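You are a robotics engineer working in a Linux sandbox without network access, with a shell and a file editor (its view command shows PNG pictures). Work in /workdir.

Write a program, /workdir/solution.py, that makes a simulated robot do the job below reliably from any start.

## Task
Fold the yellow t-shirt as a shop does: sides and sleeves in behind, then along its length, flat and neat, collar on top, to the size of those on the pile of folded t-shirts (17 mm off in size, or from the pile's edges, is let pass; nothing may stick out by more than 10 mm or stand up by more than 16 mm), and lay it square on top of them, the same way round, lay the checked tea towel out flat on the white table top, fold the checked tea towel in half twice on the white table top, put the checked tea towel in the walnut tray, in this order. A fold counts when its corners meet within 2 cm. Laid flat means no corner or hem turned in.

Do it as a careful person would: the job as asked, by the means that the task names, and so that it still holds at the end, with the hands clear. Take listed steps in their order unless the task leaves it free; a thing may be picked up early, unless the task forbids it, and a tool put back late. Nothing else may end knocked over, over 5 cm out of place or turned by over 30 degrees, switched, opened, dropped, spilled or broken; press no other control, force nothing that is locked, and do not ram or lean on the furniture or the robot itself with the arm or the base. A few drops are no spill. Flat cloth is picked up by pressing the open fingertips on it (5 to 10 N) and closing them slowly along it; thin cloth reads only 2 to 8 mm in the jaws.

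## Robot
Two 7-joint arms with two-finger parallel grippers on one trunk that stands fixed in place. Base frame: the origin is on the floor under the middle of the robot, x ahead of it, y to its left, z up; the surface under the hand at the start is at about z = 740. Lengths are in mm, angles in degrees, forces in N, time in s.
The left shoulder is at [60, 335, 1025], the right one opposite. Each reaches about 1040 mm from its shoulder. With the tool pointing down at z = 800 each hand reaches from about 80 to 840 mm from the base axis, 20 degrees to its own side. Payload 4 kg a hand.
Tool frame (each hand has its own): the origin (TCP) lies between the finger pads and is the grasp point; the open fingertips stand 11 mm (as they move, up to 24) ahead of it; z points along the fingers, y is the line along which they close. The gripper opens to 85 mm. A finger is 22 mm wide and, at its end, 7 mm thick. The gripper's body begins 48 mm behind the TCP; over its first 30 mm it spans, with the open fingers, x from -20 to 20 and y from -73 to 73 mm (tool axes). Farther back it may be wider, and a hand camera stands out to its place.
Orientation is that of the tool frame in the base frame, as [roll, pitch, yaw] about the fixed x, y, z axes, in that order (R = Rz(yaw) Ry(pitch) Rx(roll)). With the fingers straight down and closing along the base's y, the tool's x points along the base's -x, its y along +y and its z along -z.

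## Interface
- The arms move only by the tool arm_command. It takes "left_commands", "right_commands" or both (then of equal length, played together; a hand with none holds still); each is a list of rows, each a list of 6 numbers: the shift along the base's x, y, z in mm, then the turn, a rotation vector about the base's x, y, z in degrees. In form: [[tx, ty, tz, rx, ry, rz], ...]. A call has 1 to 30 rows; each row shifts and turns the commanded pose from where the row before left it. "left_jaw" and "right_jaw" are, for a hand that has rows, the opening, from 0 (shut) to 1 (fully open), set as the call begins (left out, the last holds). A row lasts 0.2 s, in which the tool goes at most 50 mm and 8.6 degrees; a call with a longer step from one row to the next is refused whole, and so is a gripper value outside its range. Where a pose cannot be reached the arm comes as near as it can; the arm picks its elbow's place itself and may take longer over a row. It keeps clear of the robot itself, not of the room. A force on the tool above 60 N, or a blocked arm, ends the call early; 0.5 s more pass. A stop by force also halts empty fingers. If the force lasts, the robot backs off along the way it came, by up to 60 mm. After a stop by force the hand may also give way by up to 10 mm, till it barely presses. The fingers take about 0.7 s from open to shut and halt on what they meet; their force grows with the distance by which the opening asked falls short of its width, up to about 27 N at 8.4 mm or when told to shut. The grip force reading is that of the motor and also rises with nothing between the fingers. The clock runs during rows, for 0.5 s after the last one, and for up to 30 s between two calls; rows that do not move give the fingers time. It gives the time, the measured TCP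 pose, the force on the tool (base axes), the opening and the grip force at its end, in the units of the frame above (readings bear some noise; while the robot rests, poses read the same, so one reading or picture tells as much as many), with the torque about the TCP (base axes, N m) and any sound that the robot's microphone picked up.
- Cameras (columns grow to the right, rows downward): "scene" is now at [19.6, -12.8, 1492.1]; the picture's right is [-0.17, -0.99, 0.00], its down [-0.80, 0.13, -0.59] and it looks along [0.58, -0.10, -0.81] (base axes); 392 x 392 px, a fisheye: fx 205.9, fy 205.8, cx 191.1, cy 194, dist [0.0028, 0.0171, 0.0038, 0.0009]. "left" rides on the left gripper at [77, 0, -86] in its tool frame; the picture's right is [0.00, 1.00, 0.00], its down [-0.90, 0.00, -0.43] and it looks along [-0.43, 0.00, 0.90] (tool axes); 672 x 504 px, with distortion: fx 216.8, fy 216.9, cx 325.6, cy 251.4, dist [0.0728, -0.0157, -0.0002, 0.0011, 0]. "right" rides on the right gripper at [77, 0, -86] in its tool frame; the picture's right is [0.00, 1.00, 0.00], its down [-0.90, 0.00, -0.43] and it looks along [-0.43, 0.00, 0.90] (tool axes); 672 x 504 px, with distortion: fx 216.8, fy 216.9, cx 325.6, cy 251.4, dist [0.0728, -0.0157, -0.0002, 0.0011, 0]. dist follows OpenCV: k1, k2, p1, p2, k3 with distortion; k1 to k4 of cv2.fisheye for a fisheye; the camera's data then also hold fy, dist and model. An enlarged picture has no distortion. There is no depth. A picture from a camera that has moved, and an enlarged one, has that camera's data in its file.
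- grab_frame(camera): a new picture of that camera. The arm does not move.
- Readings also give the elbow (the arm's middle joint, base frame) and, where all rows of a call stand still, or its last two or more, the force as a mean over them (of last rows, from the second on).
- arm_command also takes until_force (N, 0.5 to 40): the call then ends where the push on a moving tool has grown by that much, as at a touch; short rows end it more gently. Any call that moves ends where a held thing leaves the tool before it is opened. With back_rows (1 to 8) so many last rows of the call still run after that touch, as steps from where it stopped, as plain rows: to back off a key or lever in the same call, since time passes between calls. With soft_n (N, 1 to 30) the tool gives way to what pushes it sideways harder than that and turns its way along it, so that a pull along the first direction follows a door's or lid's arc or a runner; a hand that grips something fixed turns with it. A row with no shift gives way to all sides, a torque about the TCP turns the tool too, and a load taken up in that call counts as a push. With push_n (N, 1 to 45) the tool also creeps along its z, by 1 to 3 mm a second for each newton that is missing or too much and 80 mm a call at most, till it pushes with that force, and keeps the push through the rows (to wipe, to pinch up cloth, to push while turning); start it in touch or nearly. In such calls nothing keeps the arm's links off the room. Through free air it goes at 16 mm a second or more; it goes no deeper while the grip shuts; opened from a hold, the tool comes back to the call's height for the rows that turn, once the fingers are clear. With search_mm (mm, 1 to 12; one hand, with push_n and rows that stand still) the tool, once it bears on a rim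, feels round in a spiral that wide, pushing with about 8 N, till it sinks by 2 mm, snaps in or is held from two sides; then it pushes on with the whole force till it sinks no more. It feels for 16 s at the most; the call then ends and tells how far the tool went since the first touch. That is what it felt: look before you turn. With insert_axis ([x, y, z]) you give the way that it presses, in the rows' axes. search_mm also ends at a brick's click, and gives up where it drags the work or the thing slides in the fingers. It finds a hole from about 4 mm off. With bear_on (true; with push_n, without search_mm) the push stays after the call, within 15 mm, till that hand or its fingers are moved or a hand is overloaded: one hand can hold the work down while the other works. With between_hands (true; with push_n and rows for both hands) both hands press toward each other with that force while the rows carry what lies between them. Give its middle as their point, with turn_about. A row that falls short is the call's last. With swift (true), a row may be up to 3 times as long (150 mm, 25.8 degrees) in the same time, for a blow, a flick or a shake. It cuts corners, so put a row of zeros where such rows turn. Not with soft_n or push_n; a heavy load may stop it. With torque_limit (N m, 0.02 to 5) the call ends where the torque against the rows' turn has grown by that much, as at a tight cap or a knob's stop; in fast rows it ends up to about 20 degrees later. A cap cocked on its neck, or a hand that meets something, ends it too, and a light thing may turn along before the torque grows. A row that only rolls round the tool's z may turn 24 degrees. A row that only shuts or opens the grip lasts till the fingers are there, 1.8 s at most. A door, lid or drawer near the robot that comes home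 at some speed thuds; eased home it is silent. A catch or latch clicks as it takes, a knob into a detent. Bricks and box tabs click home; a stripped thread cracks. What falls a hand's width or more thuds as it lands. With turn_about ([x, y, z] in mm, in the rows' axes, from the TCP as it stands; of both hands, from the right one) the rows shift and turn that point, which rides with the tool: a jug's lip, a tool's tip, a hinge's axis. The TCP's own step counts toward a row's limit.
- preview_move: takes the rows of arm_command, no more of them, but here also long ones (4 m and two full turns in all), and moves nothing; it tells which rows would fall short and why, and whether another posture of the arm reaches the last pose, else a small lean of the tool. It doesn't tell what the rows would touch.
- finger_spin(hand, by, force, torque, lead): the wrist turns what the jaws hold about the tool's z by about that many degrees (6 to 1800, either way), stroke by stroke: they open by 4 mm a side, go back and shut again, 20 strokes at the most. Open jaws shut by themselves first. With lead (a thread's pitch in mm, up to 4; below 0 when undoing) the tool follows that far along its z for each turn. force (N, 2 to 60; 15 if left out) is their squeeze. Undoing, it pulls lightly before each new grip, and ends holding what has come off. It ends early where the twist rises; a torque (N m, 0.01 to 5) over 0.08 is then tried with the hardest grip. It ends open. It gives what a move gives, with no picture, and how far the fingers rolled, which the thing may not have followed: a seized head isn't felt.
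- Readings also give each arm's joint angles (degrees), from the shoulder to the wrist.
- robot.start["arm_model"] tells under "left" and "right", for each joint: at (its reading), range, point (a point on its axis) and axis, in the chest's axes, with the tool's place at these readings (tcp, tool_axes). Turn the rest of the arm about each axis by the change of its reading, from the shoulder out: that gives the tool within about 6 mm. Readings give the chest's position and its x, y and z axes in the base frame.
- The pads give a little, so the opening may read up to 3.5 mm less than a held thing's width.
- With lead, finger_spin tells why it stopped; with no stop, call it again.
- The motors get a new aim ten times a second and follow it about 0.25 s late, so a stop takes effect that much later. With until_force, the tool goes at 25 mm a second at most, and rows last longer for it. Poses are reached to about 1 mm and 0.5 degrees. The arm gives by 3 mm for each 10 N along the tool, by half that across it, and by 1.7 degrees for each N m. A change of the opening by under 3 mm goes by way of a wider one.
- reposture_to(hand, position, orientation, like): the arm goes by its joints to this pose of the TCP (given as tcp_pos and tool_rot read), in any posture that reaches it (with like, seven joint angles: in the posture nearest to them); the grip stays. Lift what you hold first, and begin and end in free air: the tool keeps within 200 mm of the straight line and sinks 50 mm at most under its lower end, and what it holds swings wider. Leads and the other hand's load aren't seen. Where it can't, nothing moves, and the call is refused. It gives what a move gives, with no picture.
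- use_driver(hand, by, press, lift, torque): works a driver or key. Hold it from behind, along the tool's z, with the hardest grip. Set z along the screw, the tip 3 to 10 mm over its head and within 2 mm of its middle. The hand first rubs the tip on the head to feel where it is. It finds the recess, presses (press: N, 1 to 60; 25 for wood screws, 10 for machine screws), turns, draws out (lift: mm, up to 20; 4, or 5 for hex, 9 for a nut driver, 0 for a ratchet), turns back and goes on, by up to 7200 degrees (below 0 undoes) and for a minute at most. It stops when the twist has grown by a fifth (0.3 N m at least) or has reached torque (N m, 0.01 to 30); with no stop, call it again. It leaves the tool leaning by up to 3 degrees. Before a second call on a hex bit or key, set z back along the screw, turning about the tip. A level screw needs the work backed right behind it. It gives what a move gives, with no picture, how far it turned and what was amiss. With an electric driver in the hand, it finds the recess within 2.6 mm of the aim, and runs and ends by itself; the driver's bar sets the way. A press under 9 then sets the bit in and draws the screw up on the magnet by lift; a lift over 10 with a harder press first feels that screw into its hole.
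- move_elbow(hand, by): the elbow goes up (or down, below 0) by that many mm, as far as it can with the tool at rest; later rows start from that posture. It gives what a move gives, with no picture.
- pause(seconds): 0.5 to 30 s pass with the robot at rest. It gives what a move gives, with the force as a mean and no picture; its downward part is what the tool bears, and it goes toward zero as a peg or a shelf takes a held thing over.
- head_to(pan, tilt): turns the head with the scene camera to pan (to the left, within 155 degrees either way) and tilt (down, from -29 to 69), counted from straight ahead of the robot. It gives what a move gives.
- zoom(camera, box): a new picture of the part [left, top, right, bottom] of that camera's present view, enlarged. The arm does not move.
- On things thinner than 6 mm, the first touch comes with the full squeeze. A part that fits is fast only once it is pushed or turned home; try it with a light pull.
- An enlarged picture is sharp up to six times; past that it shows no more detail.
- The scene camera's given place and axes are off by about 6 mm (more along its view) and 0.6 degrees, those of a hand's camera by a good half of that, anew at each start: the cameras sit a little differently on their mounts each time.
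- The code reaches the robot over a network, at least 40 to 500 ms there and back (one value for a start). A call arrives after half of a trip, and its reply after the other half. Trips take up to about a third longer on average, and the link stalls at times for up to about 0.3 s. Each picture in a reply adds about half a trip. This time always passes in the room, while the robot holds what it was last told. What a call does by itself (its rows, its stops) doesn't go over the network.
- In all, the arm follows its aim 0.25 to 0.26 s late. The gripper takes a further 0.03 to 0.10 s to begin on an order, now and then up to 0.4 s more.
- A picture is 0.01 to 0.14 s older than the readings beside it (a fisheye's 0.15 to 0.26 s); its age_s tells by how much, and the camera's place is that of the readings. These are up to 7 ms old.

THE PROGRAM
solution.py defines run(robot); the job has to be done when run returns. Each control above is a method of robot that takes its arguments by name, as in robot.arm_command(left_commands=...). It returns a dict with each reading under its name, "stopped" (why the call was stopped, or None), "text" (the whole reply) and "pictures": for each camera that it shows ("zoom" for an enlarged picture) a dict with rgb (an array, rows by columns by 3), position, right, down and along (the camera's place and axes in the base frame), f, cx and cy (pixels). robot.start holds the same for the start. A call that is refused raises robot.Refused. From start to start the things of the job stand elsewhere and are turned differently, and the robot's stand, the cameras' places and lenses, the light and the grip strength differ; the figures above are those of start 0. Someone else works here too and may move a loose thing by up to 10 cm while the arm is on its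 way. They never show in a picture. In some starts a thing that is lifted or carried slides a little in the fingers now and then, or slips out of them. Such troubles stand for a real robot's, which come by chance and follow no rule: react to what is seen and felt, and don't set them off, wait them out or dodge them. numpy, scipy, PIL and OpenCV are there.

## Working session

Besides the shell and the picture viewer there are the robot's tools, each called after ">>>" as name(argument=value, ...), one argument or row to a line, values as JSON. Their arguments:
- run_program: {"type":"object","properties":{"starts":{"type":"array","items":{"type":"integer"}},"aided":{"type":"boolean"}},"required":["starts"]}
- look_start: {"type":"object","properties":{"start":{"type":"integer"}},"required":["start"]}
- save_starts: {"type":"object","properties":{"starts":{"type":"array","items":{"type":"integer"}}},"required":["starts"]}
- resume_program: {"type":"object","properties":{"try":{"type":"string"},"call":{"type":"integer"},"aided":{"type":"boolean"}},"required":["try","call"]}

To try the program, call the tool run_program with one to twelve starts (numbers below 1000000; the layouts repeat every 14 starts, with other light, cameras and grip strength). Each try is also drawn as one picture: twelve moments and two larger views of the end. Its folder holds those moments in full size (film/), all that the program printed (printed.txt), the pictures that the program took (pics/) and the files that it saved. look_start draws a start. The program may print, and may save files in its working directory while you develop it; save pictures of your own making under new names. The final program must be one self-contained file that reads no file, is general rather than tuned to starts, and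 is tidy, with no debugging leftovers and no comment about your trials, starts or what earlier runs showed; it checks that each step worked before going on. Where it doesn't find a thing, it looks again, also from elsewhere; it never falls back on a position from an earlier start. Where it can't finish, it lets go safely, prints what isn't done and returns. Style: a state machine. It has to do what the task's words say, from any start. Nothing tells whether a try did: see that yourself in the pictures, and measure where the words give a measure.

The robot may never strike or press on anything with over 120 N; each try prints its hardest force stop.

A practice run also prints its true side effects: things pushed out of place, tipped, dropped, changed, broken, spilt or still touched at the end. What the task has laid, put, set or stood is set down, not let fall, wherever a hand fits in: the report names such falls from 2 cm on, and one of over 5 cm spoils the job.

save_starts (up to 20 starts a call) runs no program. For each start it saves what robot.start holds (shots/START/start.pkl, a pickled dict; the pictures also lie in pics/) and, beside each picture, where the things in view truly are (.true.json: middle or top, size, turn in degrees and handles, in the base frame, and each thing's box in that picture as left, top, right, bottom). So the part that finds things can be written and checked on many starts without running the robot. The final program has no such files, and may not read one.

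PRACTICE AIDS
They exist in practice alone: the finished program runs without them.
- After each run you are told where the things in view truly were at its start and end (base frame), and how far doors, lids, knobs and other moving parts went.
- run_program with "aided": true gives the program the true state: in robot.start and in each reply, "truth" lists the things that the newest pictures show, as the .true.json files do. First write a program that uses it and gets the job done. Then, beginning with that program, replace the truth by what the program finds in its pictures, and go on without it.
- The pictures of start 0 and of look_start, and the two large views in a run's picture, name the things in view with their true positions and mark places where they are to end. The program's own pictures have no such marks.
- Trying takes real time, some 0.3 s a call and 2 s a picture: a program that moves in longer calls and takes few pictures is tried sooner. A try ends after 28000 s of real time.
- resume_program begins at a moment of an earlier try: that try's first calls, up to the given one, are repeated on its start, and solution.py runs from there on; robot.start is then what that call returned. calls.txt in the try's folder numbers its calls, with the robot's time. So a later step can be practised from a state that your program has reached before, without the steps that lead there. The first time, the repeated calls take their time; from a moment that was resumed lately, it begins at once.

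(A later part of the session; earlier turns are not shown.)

```bash
cd /workdir; sed -n 270,520p src/g_job.py; cat dev/common.py dev/e12.py dev/e11.py dev/e10.py dev/r.py
```

```text
        off = max(abs(ends).max(), abs(sides).max(), abs(ends.sum()), abs(sides.sum(axis=0)).max())
        self.note("packet", ends, sides, left_stray, right_stray)
        self.mark(0, not self.fault(not shirt.print_shows or off > 17 or max(left_stray, right_stray) > 10, "packet"))
        self.packet_offset = (*box.local(pile.origin), pile.angle - box.angle)
        self.pushes = 0
        return "return_pile"

    def return_pile(self):
        bench = self.bench
        if self.packet_offset:
            under = self.see_shirt(bench.pile_height, 16).folded_box(bench.pile).moved(*self.packet_offset)
            bench.pile = Box(under.origin, under.angle, bench.pile.size)
        else:
            bench.see_pile()
        miss = bench.pile.local(self.pile_home.origin)
        self.note("pile from home", miss, bench.pile.angle - self.pile_home.angle)
        if abs(miss[0]) > 15 and self.pushes < 3:
            self.pushes += 1
            bench.push_pile(self.pile_home)
            bench.pile = self.pile_home
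            return "return_pile"
        self.mark(1, norm(miss) < 40)
        self.idle_lifts = 0
        return "spread_towel" if self.done[self.STEPS[0]] else "shake_out_shirt"

    # -- the towel

    def see_towel(self, thickness=2.0):
        self.towel = Towel(*self.bench.look("towel"), self.bench.table, thickness)
        return self.towel

    def lies_open(self, towel, least_area, shortfall, corner_loss):
        return (towel.area > least_area * TOWEL_SIZE.prod() and (TOWEL_SIZE - towel.side_lengths()).max() < shortfall
                and towel.corner_losses().max() < corner_loss)

    def spread_towel(self):
        """Choose what the towel needs next to lie flat and square."""
        towel = self.see_towel()
        flat = self.lies_open(towel, 0.95, 20, 11)
        self.mark(2, flat)
        if not self.lies_open(towel, 0.9, 50, 24):
            return "lift_towel"
        if self.strokes == 0:
            return "smooth_towel"
        if abs(towel.skew()) > 12 and self.tugs < 2:
            return "square_towel"
        if flat and abs(towel.skew()) < 18:
            return "halve_towel"
        return "smooth_towel" if self.strokes < 2 and not flat else "lift_towel"

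    def lift_towel(self):
        """Lift the towel by a hem if one shows, else by two tips, else by one, and lay it down trailing."""
        towel = self.towel
        nearly = towel.area > 0.85 * TOWEL_SIZE.prod()
        self.idle_lifts = 0 if towel.area > 1.04 * self.best_area else self.idle_lifts + 1
        self.best_area = max(self.best_area, towel.area)
        self.strokes = self.tugs = 0
        lifts = self.towel_lifts(towel, nearly) if self.idle_lifts < (9 if nearly else 3) else ()
        for (ends, is_hem), slack in itertools.product(lifts, (16, 50)):
            outward = np.mean(ends, axis=0) - towel.centre
            turn_over = self.idle_lifts % 4 in (1, 2) and not self.turned_over and unit(outward)[0] < -0.7
            with contextlib.suppress(OutOfReach):
                self.note("lift", is_hem, ends, "flip" * bool(turn_over))
                self.last_held = self.bench.lift_and_lay(
                    self.towel_grips(towel, ends, is_hem), lambda span: np.interp(span, [270, 370, 470], [425, 300, 270]),
                    outward=outward, turn_over=turn_over, opening=38, middle=258, release=24,
                    slack=slack if is_hem else 50, wipe=is_hem)
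                self.turned_over = turn_over
                return "spread_towel"
        tip = max(towel.tips(), default=0,
                  key=lambda i: towel.corner_likeness(i) + norm(towel.border[i] - towel.centre) / 300
                  - max(0, towel.border[i][0] - 780) / 150)
        self.note("trail", towel.border[tip])
        self.last_held, self.best_area, self.idle_lifts = np.empty((0, 2)), 0, 0
        self.bench.trail_out(towel.tip_grip(towel.border[tip], 20), 470)
        return "spread_towel"

    def towel_grips(self, towel, ends, is_hem):
        if not is_hem:
            return [towel.tip_grip(end, 21) for end in ends]
        along = unit(ends[1] - ends[0])
        return [(end + 19 * sign * along + 13 * left_of(along), heading(along) + 90) for end, sign in zip(ends, (1, -1))]

    def towel_lifts(self, towel, nearly_open):
        """(two points, whether they end a hem) to lift the towel by, most promising first.

        A last fold opens when it trails, so a nearly open towel is lifted by a side that lacks least.
        """
        def just_held(ends):
            return all((norm(self.last_held - end) < 60).any() for end in ends)

        hems = [(ends, True) for score, *ends in towel.hems() if score > 0.45 and not just_held(ends)]
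        if nearly_open:
            lacks = np.tile((TOWEL_SIZE - [10, 0] - towel.side_lengths()).mean(axis=0), 2)
            sides = [towel.corners[[side, (side + 1) % 4]] for side in np.argsort(lacks - towel.side_lengths().ravel() / 1e3)]
            hems = [(ends, True) for ends in sides if not just_held(ends)]
        corner = {tip: towel.corner_likeness(tip) for tip in towel.tips()}
        pairs = [(norm(towel.border[i] - towel.border[j]), corner[i] + corner[j], towel.border[[i, j]])
                 for i, j in itertools.combinations(corner, 2)]
        pairs = [(apart + 150 * corners, ends) for apart, corners, ends in pairs if apart > 150 and not just_held(ends)]
        pairs = [(ends, False) for score, ends in sorted(pairs, key=lambda pair: -pair[0]) if score > 330]
        return hems[:3] + pairs[:2]

    def smooth_towel(self):
        """Stroke along the long hems out over the corners; the second time along those that fall short."""
        towel = self.towel
        self.strokes += 1
        shortfalls = (0.985 * TOWEL_SIZE - towel.side_lengths()).ravel()
        for hem in (0, 2) if self.strokes == 1 else np.flatnonzero(shortfalls >= min(8, shortfalls.max())):
            ends = towel.corners[[hem, (hem + 1) % 4]]
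            out = unit(ends - ends[::-1])
            inward = left_of(out[1])
            starts = np.array([towel.closest(point) for point in ends - (50 if hem % 2 else 62) * out]) + 13 * inward
            with contextlib.suppress(OutOfReach):
                self.note("stroke", hem)
                self.bench.stroke_out(starts, ends + 22 * out + 8 * inward - starts)
            if abs(out[0, 0]) > 0.5:
                self.arms.withdraw()
        return "spread_towel"

    def square_towel(self):
        """Draw one long hem of a skewed towel along itself."""
        towel = self.towel
        self.tugs += 1
        ends = min(towel.corners[:2], towel.corners[2:], key=lambda hem: hem[:, 0].sum())
        out = unit(ends - ends[::-1])
        self.bench.tug(ends - 40 * out + 14 * left_of(out[1]), 0.8 * towel.skew() * out[1])
        return "spread_towel"

    def halve_towel(self):
        """Hang the towel from its middle and lay it down doubled, one end over the table's edge."""
        bench, towel = self.bench, self.towel
        self.best_area = 0
        corners = towel.corners
        lengthwise, crosswise = unit([[1, -1, -1, 1], [1, 1, -1, -1]] @ corners)
        middle = Frame(corners.mean(axis=0), heading(self.SQUARE * left_of(lengthwise) + (1 - self.SQUARE) * crosswise))
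        crease, span = between(middle.world(np.c_[towel.crossing(middle, 0), [0, 0]]), -45 if self.WIPE else -90)
        goal = Frame((bench.spot(span / 2 - self.OVERHANG)[0], 45), -90)
        bench.fold_under(crease, span - 32, goal, TOWEL_SIZE[0] / 2, release=6, opening=34, wipe=self.WIPE)
        return "edge_towel"

    def is_folded(self, towel, size):
        """Whether the layers lie on each other: a corner that missed would make the outline larger."""
        excess = bounding_box(towel.border, towel.box.angle).size - size
        self.note("folded?", towel.box.size - size, excess, towel.side_lengths() - size, towel.corner_losses())
        return not self.fault(excess.max() > 22 or (towel.side_lengths() - size).min() < -22, "towel fold")

    def towel_ends(self):
        """The folded towel's (left, right) near corners, far corners and grips before the table's edge."""
        near, far = (np.array([self.towel.extreme(ray(way * SIDE[hand])) for hand in HANDS]) for way in (135, 45))
        return near, far, np.c_[[self.bench.spot(-self.EDGE_GRIP)[0]] * 2, near[:, 1] + [-20, 20]]

    def tray_goal(self):
        return np.array([self.bench.spot(245)[0], self.towel.centre[1], 90])

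    def tray_ready(self):
        tray = self.bench.tray
        return norm(tray.origin - self.tray_goal()[:2]) < 45 and abs(wrap(tray.angle - 90, 180)) < 4

    def edge_towel(self):
        """Check the folded towel, and slide it till its near end overhangs the table's edge."""
        towel = self.see_towel(4)
        twice = towel.area < 0.36 * TOWEL_SIZE.prod()
        neat = self.is_folded(towel, TOWEL_SIZE / 2 if twice else TOWEL_SIZE[::-1] / [1, 2])
        self.mark(3, neat and twice)
        if not neat or abs(wrap(towel.box.angle - 90 * twice, 180)) > 15:
            return "unload_tray"
        near, _, grips = self.towel_ends()
        ways = grips[:, 0] - near[:, 0] - (14 if twice else 6)
        self.note("beyond", ways)
        if ways.min() < -4 or ways.max() > 9:
            starts = np.c_[near[:, 0] + np.maximum(0, ways) + 52, near[:, 1] + [-24, 24]]
            self.bench.tug(starts, np.c_[ways, [0, 0]], 8 if twice else 5, 2)
            return "edge_towel"
        if not twice:
            return "quarter_towel"
        return "load_tray" if self.tray_ready() else "fetch_tray"

    def quarter_towel(self):
        """Turn the overhanging end over onto the far one, corners onto corners."""
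        near, far, grips = self.towel_ends()
        ends = np.c_[(far + near - grips)[:, 0] - 1, grips[:, 1] + far[0, 1] - near[0, 1] + [0, 2]]
        self.bench.fold_over(grips, ends)
        return "edge_towel"

    def fetch_tray(self):
        """Slide the tray up behind the folded towel."""
        self.bench.see_tray()
        if self.tray_ready():
            return "edge_towel"
        self.bench.slide_tray([self.tray_goal()])
        return "fetch_tray"

    def load_tray(self):
        """Hang the towel from its last fold and lay it on the tray's floor."""
        near, _, grips = self.towel_ends()
        self.bench.lift_over_rim(grips, grips + self.bench.tray.origin - [80, 0] - near.mean(axis=0))
        return "check_towel"

    def towel_in_tray(self):
        self.arms.withdraw()
        tray = self.bench.tray
        view = self.bench.close_view(tray.corners(), 40)
        mask = towel_mask(view, self.bench.table)
        if view.area(mask) < 4e3:
            return False
        border = Cloth(view, mask, TRAY_FLOOR + 3, TRAY_FLOOR + 9).border
        size = bounding_box(border, fit_box(border).angle).size
        self.note("in tray?", tray.beyond(border).max(), size - TOWEL_SIZE / 2)
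        return not self.fault(tray.beyond(border).max() > 0 or (size - TOWEL_SIZE / 2).max() > 18
                              or (size - TOWEL_SIZE / 2).min() < -30, "towel in the tray")

    def check_towel(self):
        self.mark(4, self.towel_in_tray())
        return "return_tray" if self.done[self.STEPS[4]] else "unload_tray"

    def unload_tray(self):
        """Get a towel that is to be folded anew clear of the tray."""
        bench = self.bench
        tray, towel = bench.tray, self.see_towel()
        if tray.beyond(towel.border).min() > 0:
            return "park_tray"
        bench.draw(towel.centre, bench.spot(150, 300), lift=160)
        return "unload_tray"

    def return_tray(self):
        bench, home = self.bench, self.tray_home
        tray = bench.see_tray()
        self.note("tray from home", tray.origin - home.origin, wrap(tray.angle - home.angle, 180))
        if norm(tray.origin - home.origin) > 20 or abs(wrap(tray.angle - home.angle, 180)) > 10:
            bench.slide_tray([np.r_[home.origin, home.angle]])
            return "return_tray"
        self.mark(5)
        return "finished"

    def note(self, *values):
        pass

    def fault(self, found, what):
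        if found:
            print(f"The {what} is not neat; doing it again.")
        return found


def run(robot):
    Job(robot).run()
def start_number():
    import os, re
    return int(re.search(r'start(\d+)', os.getcwd()).group(1))
class DevBench(Bench):
    name = SH; k = 0
    def hung(self, span):
        log('SPAN', round(span))
    def held(self):
        p = np.array([self.arms.measured(h)[0] for h in HANDS if self.arms.holds(h)])
        self.keep(self.eye.picture(np.vstack([p + [120, 160, 0], p - [120, 160, 0], np.c_[p[:, :2], [740] * len(p)]])).data['rgb'][:, :, ::-1], 'held')
    def keep(self, im, tag):
        self.k += 1; cv2.imwrite('v%02d_%s_%s.jpg' % (self.k, self.state, tag), im); log('PIC', self.k, 'call', self.arms.robot.n); self.arms.robot.show(self.name)
    def dump(self, v, name):
        im = np.clip(v.rgb[:, :, ::-1] * 160, 0, 255).astype(np.uint8).copy()
        H = max(im.shape[:2] + (360,)); im = np.pad(im, ((0, H - im.shape[0]), (0, H - im.shape[1]), (0, 0)))
        self.keep(im, name); P = self.pile
        pickle.dump(dict(high=v.high, mm=v.mm, camera=v.camera, rgb=v.rgb.astype(np.float16), table=(self.table.origin, self.table.size), truth=self.arms.robot.truth.get(self.name), all=self.arms.robot.truth, pile=(P.origin, P.angle, P.size)), open('v%02d_%s_%s.pkl' % (self.k, self.state, name), 'wb'))
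    def look(self, name):
        self.name = SH if name == 'shirt' else TW
        v, m = super().look(name); self.dump(v, name)
        return v, m
    def top(self, xy, z=260, hand=None):
        hand = hand or ('left' if xy[1] > 0 else 'right')
        self.arms.move({hand: pose(np.array(xy) + [-30, 0], z, 0, (25, 0))}, jaws={hand: 85}, rest=1)
        self.keep(self.arms.call('zoom', camera=hand, box=[190, 130, 460, 350])['pictures']['zoom']['rgb'][:, :, ::-1], 'top')
Bench = DevBench
class Stop(Exception): pass
class DevJob(Job):
    LENIENT = ('packet', 'towel fold', 'towel in the tray'); REAL_LIMIT = 3300
    def __init__(self, robot):
        super().__init__(robot)
        for name in self.STATES: setattr(self, name, self.traced(name, getattr(self, name)))
    def traced(self, name, f):
        def g():
            R = self.arms.robot; log('STATE', name, 'call', R.n, 'sim', self.arms.reading['time_s'], 'real', round(time.time() - R.t0)); self.bench.state = name
            if time.time() - R.t0 > self.REAL_LIMIT: raise Stop('time ' + name)
            try: return f()
            except Setback as e: log('SETBACK', name, e); raise
        return g
    def note(self, *v): log('NOTE', *[x if isinstance(x, (str, bool)) else rnd(x) for x in v])
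    def fault(self, found, what):
        if found: log('FAULT', what)
        return found and what not in self.LENIENT
def run(robot):
    robot = Spy(robot)
    try: exp(robot)
    except Exception: log(traceback.format_exc()); print(traceback.format_exc().split('\n')[-2][-100:])
class TowelJob(DevJob):
    LENIENT = ('packet', 'towel in the tray')
    def see_towel(self, th=2.0):
        t = super().see_towel(th); self.res(t); return t
    def res(self, t=None):
        T = self.arms.robot.truth[TW]; c = np.array(T['own_corners']) - [0, 0, 740]; st = self.bench.state
        head = ['RES', st[:7], 'p%d' % self.bench.k, 'c%d' % self.arms.robot.n, T['lies_open'], 'top', round(T['top_z'] - 740)]
        if st == 'spread_towel':
            more = []
            if t.area > 0.85 * TOWEL_SIZE.prod(): more = ['sides', rnd(norm(c - np.roll(c, -1, 0)) - [294, 436, 294, 436]), 'z', rnd(c[:, 2]), 'D', round(norm(c[0] - c[2]) - norm(c[1] - c[3])), 'vis', round(100 * t.area / TOWEL_SIZE.prod()), rnd((t.side_lengths() - TOWEL_SIZE).ravel()), rnd(t.corner_losses()), 'D', round(t.skew())]
            log(*head, *more)
        elif T['lies_open'] > 0.36: log(*head, rnd(c[0] - c[3]), rnd(c[1] - c[2]), 'x', rnd(np.sort(c[:, 0])[:2]), 'z', rnd(c[:, 2]))
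        else: log(*head, 'rel', rnd(c - np.r_[c.mean(0)[:2], 0]), 'MAX', round(norm(c[:, None] - c).max()), 'mean', rnd(c.mean(0)[:2]))
    def towel_in_tray(self):
        r = super().towel_in_tray(); B = self.bench; B.dump(B.close_view(B.tray.corners(), 40), 'towel'); self.res(); return r
class J(TowelJob):
    REAL_LIMIT = 4300; LENIENT = ('packet', 'towel in the tray')
    def check_shirt(self):
        r = super().check_shirt(); self.bench.top(self.bench.pile.origin, 230); return r
    def check_towel(self):
        r = super().check_towel(); self.bench.top(self.bench.tray.origin, 170); return r
def exp(robot):
    s = start_number(); j = J(robot); k = s % 14
    j.TOW_HEIGHT = (70, 85, 100)[k % 3]; j.PILE_RELEASE = (10, 16)[k % 2]
    log('VARIANT', j.TOW_HEIGHT, j.PILE_RELEASE)
    j.run()
class J(TowelJob):
    LENIENT = ('packet', 'towel in the tray', 'towel fold'); REAL_LIMIT = 700
    def quick(self):
        b = self.bench; b.state = 'q'; self.arms.withdraw(); b.calibrate(); v = b.overview(); b.pile_height = 42
        self.tray_home = b.see_tray(v); self.pile_home = b.see_pile(v); b.choose_zone()
    def check_towel(self):
        r = super().check_towel(); self.bench.top(self.bench.tray.origin, 170); raise Stop("end")
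    def spread_towel(self): raise Stop('spread')
def exp(robot):
    j = J(robot); j.quick(); j.see_towel(); j.run('halve_towel'); j.towel_in_tray()
class J(TowelJob):
    REAL_LIMIT = 1700
    def square_towel(self):
        if self.mode == 0: return super().square_towel()
        t = self.towel; self.tugs += 1; c = t.corners; hem = 0 if c[:2, 0].sum() < c[2:, 0].sum() else 2
        ends = c[[hem, hem + 1]]; out = unit(ends - ends[::-1]); inward = left_of(out[1])
        if self.mode == 1: self.bench.tug(ends - 40 * out + 14 * inward, np.array([out[1] * t.skew() / 1.66 * 1.2] * 2))
        else:
            b = c[int(t.skew() > 0)::2]; o = unit(b - b[::-1]); d = np.sign(o @ out[1])[:, None] * out[1]
            self.bench.tug(b - 25 * o - 110 * d, (1 + abs(t.skew()) / 3.3) * d)
        return 'spread_towel'
    def check_towel(self):
        super().check_towel(); self.bench.top(self.bench.tray.origin, 170); raise Stop('end')
STARTS = [97, 100, 105, 109, 111, 114, 119, 123, 125, 128, 133, 137]
def exp(robot):
    s = start_number(); j = J(robot); k = STARTS.index(s) if s in STARTS else 0
    j.mode = k % 3; j.GRAB = [(9, 8, 36), (9, 11, 36), (4, 6, 28), (15, 8, 44)][k % 4]
    log('VARIANT', j.mode, j.GRAB)
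    j.survey(); j.packet_offset = (1, 0, 0); j.run('park_tray')
import sys, re
for d in sys.argv[1:]:
    out = []; halves = 0
    for l in open(d + '/log.txt'):
        l = l.strip().replace(', ', ',')
        if l.startswith('RES spread'):
            w = l.split(); s = '%s:%d' % (w[2], round(100 * float(w[4])))
            if 'vis' in w: s += '(%s)' % w[w.index('D') + 1]
            out.append(s)
        elif l.startswith('RES'): out.append('\n    ' + re.sub(r' c\d+| mean.*', '', l[4:]))
        elif l.startswith('NOTE lift'): out.append('L' + l[10] + 'f' * ('flip' in l))
        elif l.startswith('SPAN'): out[-1] += l[5:]
        elif l.startswith('NOTE trail'): out.append('trail')
        elif l.startswith('NOTE stroke'): out.append('S' + l[-1])
        elif l.startswith('STATE square'): out.append('SQ')
        elif l.startswith('STATE halve'): out.append('HALVE@' + l.split()[3] + '/' + l.split()[-1])
        elif l.startswith('SETBACK'):
            out.append('!' + ('slip' if 'left the tool' in l else l.split(' ', 2)[2][:24]))
            if 'halve_towel no way' in l: break
        elif l.startswith(('FAULT', 'NOTE in tray', 'NOTE beyond')): out.append(l.replace('NOTE ', ''))
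        elif l.startswith('NOTE folded'): out.append('ex' + l.split()[3])
    print(d[9:], *out)
```

```bash
cd /workdir; cat src/c_vision.py src/d_towel_vision.py src/e_shirt_vision.py
```

```text
# ---------------------------------------------------------------- head camera

class Picture:
    """An enlarged picture, which has no distortion, with its camera's corrected place."""

    def __init__(self, data, correction):
        self.data = data
        self.position = data["position"] + correction[:3]
        axes = np.array([data["right"], data["down"], data["along"]])
        self.axes = Rotation.from_rotvec(correction[3:], degrees=True).apply(axes)

    def pixels(self, points):
        seen = (points - self.position) @ self.axes.T
        return seen[..., :2] / seen[..., 2:] * self.data["f"] + [self.data["cx"], self.data["cy"]]

    def colours(self, points):
        """Colours at a grid of points in space, and which of the points are in the picture."""
        rgb = self.data["rgb"]
        pixels = self.pixels(points).astype(np.float32)
        inside = ((pixels >= 0) & (pixels <= np.array(rgb.shape[1::-1]) - 1)).all(axis=-1)
        return cv2.remap(rgb, pixels, None, cv2.INTER_CUBIC, borderMode=cv2.BORDER_REPLICATE), inside


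class TopView:
    """A part of the table redrawn as from above: far is up, left is left."""

    def __init__(self, low, high, mm, height, camera):
        self.high, self.mm, self.height, self.camera = np.array(high, float), mm, height, camera
        self.shape = tuple(np.ceil((self.high - low) / mm).astype(int))
        self.points = self.high - np.moveaxis(np.indices(self.shape), 0, -1) * mm
        self.rgb = self.value = self.warmth = self.yellowness = None

    def paint(self, rgb):
        """Take colours that are scaled so that the table is grey."""
        self.rgb = rgb
        logs = np.log(cv2.GaussianBlur(rgb, (0, 0), 0.8) + 0.03)
        self.value = rgb.max(axis=-1)
        self.warmth = logs[..., 0] - logs[..., 1]
        self.yellowness = logs[..., 1] - logs[..., 2]

    def place(self, columns_rows):
        return self.high - np.asarray(columns_rows, float)[..., ::-1] * self.mm

    def pixel(self, points):
        return ((self.high - points) / self.mm)[..., ::-1]

    def read(self, image, points):
        at = np.moveaxis(self.pixel(np.atleast_2d(points))[..., ::-1], -1, 0)
        return ndimage.map_coordinates(image, at, order=0 if image.dtype == bool else 1, mode="nearest")

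    def disc(self, radius):
        size = 2 * max(1, round(radius / self.mm)) + 1
        return cv2.getStructuringElement(cv2.MORPH_ELLIPSE, (size, size))

    def opened(self, mask, radius):
        return cv2.morphologyEx(mask.astype(np.uint8), cv2.MORPH_OPEN, self.disc(radius)) > 0

    def closed(self, mask, radius):
        return cv2.morphologyEx(mask.astype(np.uint8), cv2.MORPH_CLOSE, self.disc(radius)) > 0

    def grown(self, mask, radius):
        return cv2.dilate(mask.astype(np.uint8), self.disc(radius)) > 0

    def blurred(self, image, sigma):
        return cv2.GaussianBlur(image.astype(np.float32), (0, 0), sigma / self.mm)

    def filled(self, polygon):
        corners = np.round(self.pixel(polygon) * 8).astype(np.int32)
        return cv2.fillPoly(np.zeros(self.shape, np.uint8), [corners], 1, shift=3) > 0

    def area(self, mask):
        return mask.sum() * self.mm ** 2

    def outline(self, mask, step=2.0):
        """The mask's border, counter-clockwise as seen from above."""
        contours, _ = cv2.findContours(mask.astype(np.uint8), cv2.RETR_EXTERNAL, cv2.CHAIN_APPROX_NONE)
        border = self.place(max(contours, key=cv2.contourArea)[:, 0])
        if cv2.contourArea(border.astype(np.float32), oriented=True) < 0:
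            border = border[::-1]
        border = resample(ndimage.gaussian_filter1d(border, 1.5, axis=0, mode="wrap"), step)
        return border + outward(border) * self.mm / 2

    def at_height(self, points, height):
        """Where things seen at these points are, if they are that high over the table."""
        shrink = (self.camera[2] - np.asarray(height, float)) / (self.camera[2] - self.height)
        return self.camera[:2] + (points - self.camera[:2]) * shrink[..., None]

    def footprint(self, mask, near_height, far_height):
        """Outline of a thick thing: its near side is seen at its foot, its far side at its top."""
        border = self.outline(mask)
        facing = (outward(border) * unit(border - self.camera[:2])).sum(axis=1)
        return self.at_height(border, np.interp(facing, [-0.15, 0.15], [near_height, far_height]))


def outward(border, reach=3):
    return -left_of(unit(np.roll(border, -reach, axis=0) - np.roll(border, reach, axis=0)))


def main_patch(mask, weight=None):
    """The connected part of a mask with the most weight, holes filled."""
    labels, count = ndimage.label(mask)
    if count == 0:
        return mask
    sums = ndimage.sum_labels(mask if weight is None else weight, labels, range(1, count + 1))
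    return ndimage.binary_fill_holes(labels == 1 + sums.argmax())


class Eye:
    """Looks with the head camera, which is aimed once and then calibrated on the fingertips."""

    def __init__(self, arms):
        self.arms = arms
        self.correction = np.zeros(6)
        self.grey = None
        arms.call("head_to", pan=0, tilt=50)
        self.wide = arms.call("grab_frame", camera="scene")["pictures"]["scene"]

    def camera(self):
        """The camera's place, its height counted from the table."""
        return self.wide["position"] + self.correction[:3] - [0, 0, self.arms.table_z]

    def picture(self, points):
        """An enlarged picture that shows these points in space."""
        wide = self.wide
        seen = (points - wide["position"]) @ np.array([wide["right"], wide["down"], wide["along"]]).T
        angle = np.arctan2(norm(seen[:, :2]), seen[:, 2])
        bent = angle * (1 + sum(k * angle ** (2 * i + 2) for i, k in enumerate(wide["dist"])))
        pixels = unit(seen[:, :2]) * bent[:, None] * wide["f"] + [wide["cx"], wide["cy"]]
        middle = (pixels.min(axis=0) + pixels.max(axis=0)) / 2
        half = max(28, np.ptp(pixels, axis=0).max() / 2 + 4)
        box = np.clip(np.r_[middle - half, middle + half], 0, len(wide["rgb"])).round()
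        reply = self.arms.call("zoom", camera="scene", box=box.astype(int).tolist())
        return Picture(reply["pictures"]["zoom"], self.correction)

    def top_view(self, low, high, mm=1.0, height=0.0, tile=400.0):
        """Put a top view together from pictures that each show about tile mm of the table."""
        low, high = np.array(low, float), np.array(high, float)
        counts = np.ceil((high - low) / [1.25 * tile, tile]).astype(int)
        pictures = []
        for cell in np.ndindex(*counts):
            corners = low + (cell + np.array([[0, 0], [0, 1], [1, 0], [1, 1]])) * (high - low) / counts
            pictures.append(self.picture(np.c_[corners, [self.arms.table_z + height] * 4]))
        return self.compose(pictures, TopView(low, high, mm, height, self.camera()))

    def compose(self, pictures, view):
        points = np.dstack([view.points, np.full(view.shape, self.arms.table_z + view.height)])
        rgb = np.zeros(view.shape + (3,), np.float32)
        nearest = np.full(view.shape, np.inf)
        for picture in pictures:
            colours, inside = picture.colours(points)
            off_centre = np.abs(picture.pixels(points) - len(picture.data["rgb"]) / 2).max(axis=-1)
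            better = inside & (off_centre < nearest)
            rgb[better], nearest[better] = colours[better], off_centre[better]
        view.paint(rgb / self.table_colour(rgb[np.isfinite(nearest)]).astype(np.float32))
        return view

    def table_colour(self, colours):
        """The table's colour among these: the commonest bright tint at first, later the like of it."""
        colours = colours[::5] + 1.0
        tints = -np.diff(np.log(colours), axis=1)
        if self.grey is None:
            bright = colours.min(axis=1) >= np.median(colours.min(axis=1))
            self.grey = np.median(colours[bright], axis=0)
        alike = norm(tints + np.diff(np.log(self.grey))) < 0.08
        return np.median(colours[alike], axis=0) if alike.mean() > 0.03 else self.grey

    def fingertip(self, hand):
        """(picture data, true point, its pixel) for the end of the dark line between the shut pads."""
        tip, turn = self.arms.measured(hand)
        side, across, down = turn.as_matrix().T
        mark, mm = tip - 11 * side, 0.25
        picture = self.picture(mark + np.array([[-25], [25]]))
        grid = np.arange(-45, 30, mm)[:, None, None] * down + np.arange(-30, 30, mm)[:, None] * across
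        grey = cv2.GaussianBlur(picture.colours(mark + grid)[0].mean(axis=-1), (0, 0), 1) + 8
        ridge = np.minimum(np.roll(grey, 9, axis=1), np.roll(grey, -9, axis=1)) - grey
        ridge[:, :9] = ridge[:, -9:] = 0
        row, column = np.unravel_index(ndimage.uniform_filter1d(ridge, 72, axis=0).argmax(), ridge.shape)
        line = ridge[:, max(0, column - 2):column + 3].max(axis=1)
        strength = np.median(line[max(0, row - 30):row + 30])
        if strength < 0.12 * grey[row, column]:
            return None
        end = row + np.argmax(np.cumsum(line[row:] - strength / 2))
        return picture.data, mark, picture.pixels(mark + grid[end, column])

    def calibrate(self, sightings):
        def errors(correction):
            misses = [(Picture(data, correction).pixels(mark) - pixel) / data["f"] * norm(mark - data["position"])
                      for data, mark, pixel in sightings]
            return np.r_[np.ravel(misses) / 0.6, correction / [7, 7, 7, 0.7, 0.7, 0.7]]

        self.correction = optimize.least_squares(errors, self.correction, loss="soft_l1", f_scale=1.5).x


# ---------------------------------------------------------------- finding things

def fit_box(border):
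    """The rectangle that a roughly rectangular outline follows; its heading runs along its length."""
    (x, y), size, angle = cv2.minAreaRect(border.astype(np.float32))
    box = Box((x, y), angle, size) if size[0] >= size[1] else Box((x, y), angle + 90, size[::-1])

    def errors(v):
        return Box(v[:2], v[2], v[3:]).beyond(border)

    v = optimize.least_squares(errors, np.r_[box.origin, box.angle, box.size], loss="cauchy", f_scale=2).x
    return Box(v[:2], v[2], v[3:])


def bounding_box(border, angle):
    local = Frame((0, 0), angle).local(border)
    middle = (local.min(axis=0) + local.max(axis=0)) / 2
    return Box(Frame((0, 0), angle).world(middle), angle, np.ptp(local, axis=0))


def find_table(view):
    xs, ys = np.moveaxis(view.points, -1, 0)
    plain = (np.hypot(view.warmth, view.yellowness) < 0.1) & (view.value > 0.45)
    white = main_patch(view.opened(plain & (xs < xs.max() - 150), 8))
    if view.area(white) < 2e5:
        raise Setback("the white table top is not in view")
    near = np.median(np.where(white, xs, np.inf).min(axis=0)[white.any(axis=0)]) + 14
    right, left = (sign * np.median(np.where(white, sign * ys, np.inf).min(axis=1)[white.any(axis=1)])
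                   for sign in (1, -1))
    return Box((near + TABLE_DEPTH / 2, (left + right) / 2), 0, (TABLE_DEPTH, left - right))


def shirt_mask(view, table):
    yellow = (view.yellowness > 0.45) & (view.yellowness > 1.5 * view.warmth) & (view.warmth > -0.1)
    return main_patch(view.opened(yellow & (table.beyond(view.points) < 60), 1.5))


def red_checks(view):
    return (view.warmth > 0.55) & (view.yellowness < 0.4 * view.warmth) & (view.value > 0.45)


def find_tray(view, table):
    brown = (view.warmth > 0.12) & (view.yellowness > -0.2) & (view.yellowness < 0.55) & (view.value < 0.8)
    brown &= table.beyond(view.points) < 8
    wood = main_patch(view.opened(ndimage.binary_fill_holes(view.closed(brown, 3)), 12), view.opened(brown, 16))
    if view.area(wood) < 2.5e4:
        raise Setback("the tray is not in view")
    hull = cv2.convexHull(view.points[wood].astype(np.float32))[:, 0]
    return fit_box(view.footprint(view.filled(hull), 0, TRAY_HEIGHT))


def collar_first(border):
    """The rectangle round a folded shirt, headed toward the end that the shoulders and neck notch."""
    angle = fit_box(border).angle
    for _ in range(2):
        box = bounding_box(border, angle)
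        local = box.local(border)
        sides = [local[(abs(local[:, 0]) < 0.36 * box.size[0]) & (sign * local[:, 1] > 0.3 * box.size[1])]
                 for sign in (1, -1)]
        slopes = [np.polyfit(*side.T, 1)[0] for side in sides if len(side) > 5]
        angle += np.degrees(np.arctan(np.mean(slopes or [0])))
    box = bounding_box(border, angle)
    local = box.local(border)
    notch = [-box.beyond(border[sign * local[:, 0] > 0.3 * box.size[0]]).mean() for sign in (1, -1)]
    return bounding_box(border, wrap(angle + (180 if notch[1] > notch[0] else 0)))


def find_pile(view, table, height):
    tint = np.hypot(view.warmth, view.yellowness)
    cool = (tint > 0.2) & (view.warmth < 0) & (table.beyond(view.points) < -8)
    pile = main_patch(view.opened(cool, 12))
    if view.area(pile) < 2e4:
        raise Setback("the pile is not in view")
    hue = np.degrees(np.arctan2(view.yellowness, -view.warmth))
    top = main_patch(view.opened(cool & view.grown(pile, 12) & (abs(hue - np.median(hue[pile])) < 35), 2))
    return collar_first(view.footprint(top, height - 11, height - 11))


# ---------------------------------------------------------------- reading the towel

def towel_mask(view, table):
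    """Red and pink checks, and the white ones that lie between them."""
    red = view.opened(red_checks(view) & (table.beyond(view.points) < 60), 1.5)
    tinted = (view.warmth > 0.14) & (view.yellowness < 0.55 * view.warmth)
    tinted &= view.grown(red, 1.3 * CHECK) & (view.value > 0.45) | view.grown(red, 3 * CHECK) & (view.value > 0.75)
    half = round(0.68 * CHECK / view.mm)
    padded = np.pad(view.opened(tinted, 1).astype(np.uint8), half + 1)
    bridged = padded.copy()
    for angle in range(0, 180, 10):
        line = np.zeros((2 * half + 1, 2 * half + 1), np.uint8)
        end = np.round(half * ray(angle)).astype(int)
        cv2.line(line, (half - end).tolist(), (half + end).tolist(), 1)
        bridged |= cv2.morphologyEx(padded, cv2.MORPH_CLOSE, line | line[::-1, ::-1])
    return main_patch(bridged[half + 1:-half - 1, half + 1:-half - 1] > 0, red)


def with_white_hems(view, mask, table):
    """The mask, grown to the smoothest line along which the brightness steps down to the table."""
    border = view.outline(view.closed(mask, 6), 1.5)
    normals = unit(ndimage.gaussian_filter1d(outward(border), 4, axis=0, mode="wrap"))
    offsets = np.arange(-3, 15, 0.5)

    def across(shift):
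        return border[:, None] + (offsets + shift)[:, None] * normals[:, None]

    red = np.log(view.blurred(view.rgb[..., 0], 0.7) + 0.05)
    step = np.clip(view.read(red, across(-1.5)) - view.read(red, across(1.5)), 0, 0.25)
    score = step * (table.beyond(across(5)) < 0) - 0.002 * abs(offsets)
    score -= np.clip(view.read(view.warmth, across(3)) - 0.1, 0, 0.2)
    bend = 0.03 * abs(offsets - offsets[:, None])
    totals = [score[0]]
    for row in score[1:]:
        totals.append(row + (totals[-1] - bend).max(axis=1))
    chosen = [totals[-1].argmax()]
    for total in totals[-2::-1]:
        chosen.append((total - bend[chosen[-1]]).argmax())
    return view.filled(border + (offsets[chosen[::-1], None] - view.mm) * normals)


class Cloth:
    """A cloth as it is seen lying on the table."""

    STEP = 2.0

    def __init__(self, view, mask, near_height=1.0, far_height=2.0):
        self.view, self.mask = view, mask
        self.border = view.footprint(mask, near_height, far_height)
        self.area = cv2.contourArea(self.border.astype(np.float32))
        self.centre = view.points[mask].mean(axis=0)

    def extreme(self, direction):
        return self.border[(self.border @ direction).argmax()]

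    def closest(self, point):
        return self.border[norm(self.border - point).argmin()]

    def inward(self, point, radius=45.0):
        """Direction from a point of the outline into the cloth."""
        cloth = self.view.points[self.mask]
        near = cloth[norm(cloth - point) < radius]
        return unit((near.mean(axis=0) if len(near) else self.centre) - point)

    def tip_grip(self, tip, depth):
        """(point, yaw) for a pinch across a tip of the outline."""
        inward = self.inward(tip)
        return tip + depth * inward, heading(inward)

    def crossing(self, frame, aside):
        """Where the cloth begins and ends on a line that runs along a frame's heading."""
        local = frame.local(self.border)
        along = local[abs(local[:, 1] - aside) < 6, 0]
        if not len(along):
            raise Setback("the cloth is not where it is to be folded")
        return along.min(), along.max()


class Towel(Cloth):
    """Its hems run with the checks, so they can be told from most folds."""

    def __init__(self, view, mask, table, thickness=2.0):
        super().__init__(view, with_white_hems(view, mask, table), thickness / 3, thickness)
        down, right = np.gradient(view.blurred(np.sqrt(np.clip(view.warmth, 0.02, 1)), 1.5))
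        slope = (down + 1j * right) * ~view.grown(~self.mask, 4)
        weave = slope ** 4 / (abs(slope) ** 2 + 1e-12)
        self.weave = [view.blurred(part, 3) for part in (weave.real, weave.imag, abs(weave))]
        self.box = fit_box(self.border)
        self.corners = np.array([self.extreme(ray(self.box.angle + a)) for a in (45, 135, 225, 315)])

    def along(self, index, mm):
        """The point that far along the outline from one of its points."""
        return self.border[(index + np.round(np.divide(mm, self.STEP)).astype(int)) % len(self.border)]

    def tips(self):
        """Indices of the points at which the outline turns sharply."""
        index = np.arange(len(self.border))
        turn = sum(wrap(heading(self.along(index, mm) - self.border) - heading(self.border - self.along(index, -mm)))
                   for mm in (16, 32, 48)) / 3
        return index[(turn == ndimage.maximum_filter1d(turn, 41, mode="wrap")) & (turn > 28)]

    def with_checks(self, start, end):
        """1 where the checks just inside a stretch of the outline run along it, 0 where they run askew."""
        strip = np.linspace(start, end, 40)[:, None] + np.arange(4, 30, 3)[:, None] * left_of(unit(end - start))
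        real, imaginary, total = (self.view.read(part, strip).sum() for part in self.weave)
        askew = wrap(heading([real, imaginary]) / 4 - heading(end - start), 90)
        return np.exp(-(askew / 12) ** 2) * min(1.0, np.hypot(real, imaginary) / (0.14 * total + 1e-9))

    def corner_likeness(self, tip):
        a, b, c, d = self.along(tip, [-70, -14, 14, 70])
        square = np.exp(-((wrap(heading(d - c) - heading(b - a)) - 90) / 28) ** 2)
        return square * min(self.with_checks(a, b), self.with_checks(c, d))

    def hem_likeness(self, first, last):
        """From 0 to 1, how much the outline from one tip to another is straight and runs with the checks."""
        start, end = self.border[[first, last]]
        between = np.roll(self.border, -first, axis=0)[:(last - first) % len(self.border) + 1]
        bulge = -Frame(start, heading(end - start)).local(between)[:, 1]
        thirds = between[np.linspace(0, len(between) - 1, 4).astype(int)]
        checks = np.mean([self.with_checks(*part) for part in itertools.pairwise(thirds)])
        return checks * np.exp(-(bulge.max() / 32) ** 2 - (bulge.min() / 55) ** 2)

    def hems(self):
        """(score, end, end) for the stretches that may be a whole hem, likeliest first."""
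        corner = {tip: self.corner_likeness(tip) for tip in self.tips()}
        found = []
        for first, last in itertools.permutations(corner, 2):
            length = norm(self.border[first] - self.border[last])
            if 190 < length < TOWEL_SIZE[0] + 20:
                whole = np.exp(-(abs(length + 8 - TOWEL_SIZE).min() / 28) ** 2)
                ends = corner[first] + corner[last] + 0.7 * whole + length / 1400
                found.append((ends * self.hem_likeness(first, last), *self.border[[first, last]]))
        return sorted(found, key=lambda hem: -hem[0])

    def side_lengths(self):
        """Between the corners: a row of length and width for each pair of opposite sides."""
        return norm(self.corners - np.roll(self.corners, -1, axis=0)).reshape(2, 2)

    def skew(self):
        """By how much the first diagonal is longer than the second."""
        return -np.diff(norm(self.corners[:2] - self.corners[2:]))[0]

    def corner_losses(self):
        """How far the cloth falls short of each point at which two of its sides would meet."""
        local = self.box.local(self.border)
        lines = {}
        for axis, sign in itertools.product((0, 1), (1, -1)):
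            side = local[(sign * local[:, axis] > 0) & (abs(local[:, 1 - axis]) < 0.33 * self.box.size[1 - axis])]
            lines[axis, sign] = np.polyfit(side[:, 1 - axis], side[:, axis], 1)
        losses = []
        for a, b in ((1, 1), (-1, 1), (-1, -1), (1, -1)):
            meet = np.linalg.solve([[1, -lines[0, a][0]], [-lines[1, b][0], 1]], [lines[0, a][1], lines[1, b][1]])
            losses.append(((meet - local) @ unit([a, b])).min())
        return np.array(losses)


# ---------------------------------------------------------------- reading the shirt
# Pattern points are (from the hem toward the collar, to the left of the middle).

SHIRT_LENGTH, HEM_HALF, SLEEVE_TIP = 435.0, 151.0, np.array([342.0, 243.0])
PATTERN = {
    "hem": [(0, HEM_HALF), (0, 0)],
    "waist": [(110, 153), (0, HEM_HALF)],
    "chest": [(235, 156), (110, 153)],
    "shoulder": [(428, 62), (395, 130)],
    "collar": [(421, 0), (424, 28), (SHIRT_LENGTH, 50), (428, 62)],
}


def pattern_edge(part):
    """Rows of [point, outward direction] along a part of the flat shirt's outline, both halves."""
    rows = []
    for start, end in itertools.pairwise(np.array(PATTERN[part], float)):
        for point in np.linspace(start, end, 2 * round(norm(end - start) / 9) + 1)[1::2]:
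            rows.append([*point, *-left_of(unit(end - start))])
    return np.vstack([rows, np.array(rows) * [1, -1, 1, -1]])


class Shirt(Cloth):
    """Parts of its outline are recognised by laying the pattern on it."""

    TURN_WEIGHT = 14.0

    def __init__(self, view, mask, floor=0.0, thickness=5.0):
        super().__init__(view, mask, floor + thickness / 3, floor + thickness)
        self.tree = cKDTree(np.c_[self.border, self.TURN_WEIGHT * outward(self.border)])
        self.print_shows = view.area(mask & (view.warmth > 0.75) & ~view.grown(~mask, 6)) > 150

    def nearest(self, frame, edge):
        apart, index = self.tree.query(np.c_[frame.world(edge[:, :2]), self.TURN_WEIGHT * edge[:, 2:] @ frame.axes])
        return apart, self.border[index]

    def match(self, frame, *parts):
        """From 0 to 1, how well the worst half of these parts is met."""
        misses = (self.nearest(frame, pattern_edge(part))[0].reshape(2, -1) for part in parts)
        return min(np.exp(-(miss / 12) ** 2).mean(axis=1).min() for miss in misses)

    def refine(self, frame, edge):
        for reach in np.geomspace(40, 8, 14):
            apart, seen = self.nearest(frame, edge)
            weight = 1 / (1 + (apart / reach) ** 2) ** 2
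            middle, seen_middle = (np.average(points, axis=0, weights=weight) for points in (edge[:, :2], seen))
            spread = ((edge[:, :2] - middle).T * weight) @ (seen - seen_middle)
            angle = heading([np.trace(spread), spread[0, 1] - spread[1, 0]])
            frame = Frame(seen_middle - Frame((0, 0), angle).world(middle), angle)
        return frame

    def fit(self, *parts):
        """The pattern's frame in which these parts lie best on the outline."""
        edge = np.vstack([pattern_edge(part) for part in parts])
        frames = []
        for angle in range(0, 360, 20):
            along = Frame(self.centre, angle).local(self.border)[:, 0]
            back = along.min() if "hem" in parts else along.max() - SHIRT_LENGTH
            frames += [self.refine(Frame(Frame(self.centre, angle).world([back, aside]), angle), edge)
                       for aside in (-50, 0, 50)]
        return max(frames, key=lambda frame: np.exp(-(self.nearest(frame, edge)[0] / 10) ** 2).mean())

    def side(self, frame, sign):
        """The line that the left (1) or right (-1) side follows in a frame, and how far it strays from it."""
        local = frame.local(self.border)
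        low, high = local.min(axis=0), local.max(axis=0)
        local = local[(local[:, 0] > low[0] + 30) & (local[:, 0] < high[0] - 55)]
        local = local[sign * (local[:, 1] - (low[1] + high[1]) / 2) > 0]
        if len(local) < 20:
            raise Setback("the shirt has lost its shape")
        line = np.polyfit(*local.T, 1)
        return line, abs(local[:, 1] - np.polyval(line, local[:, 0])).max()

    def folded_box(self, frame):
        """The rectangle round the folded shirt, turned from the frame's heading to run with its sides."""
        slope = np.mean([self.side(frame, sign)[0][0] for sign in (1, -1)])
        return bounding_box(self.border, frame.angle + np.degrees(np.arctan(slope)))
```

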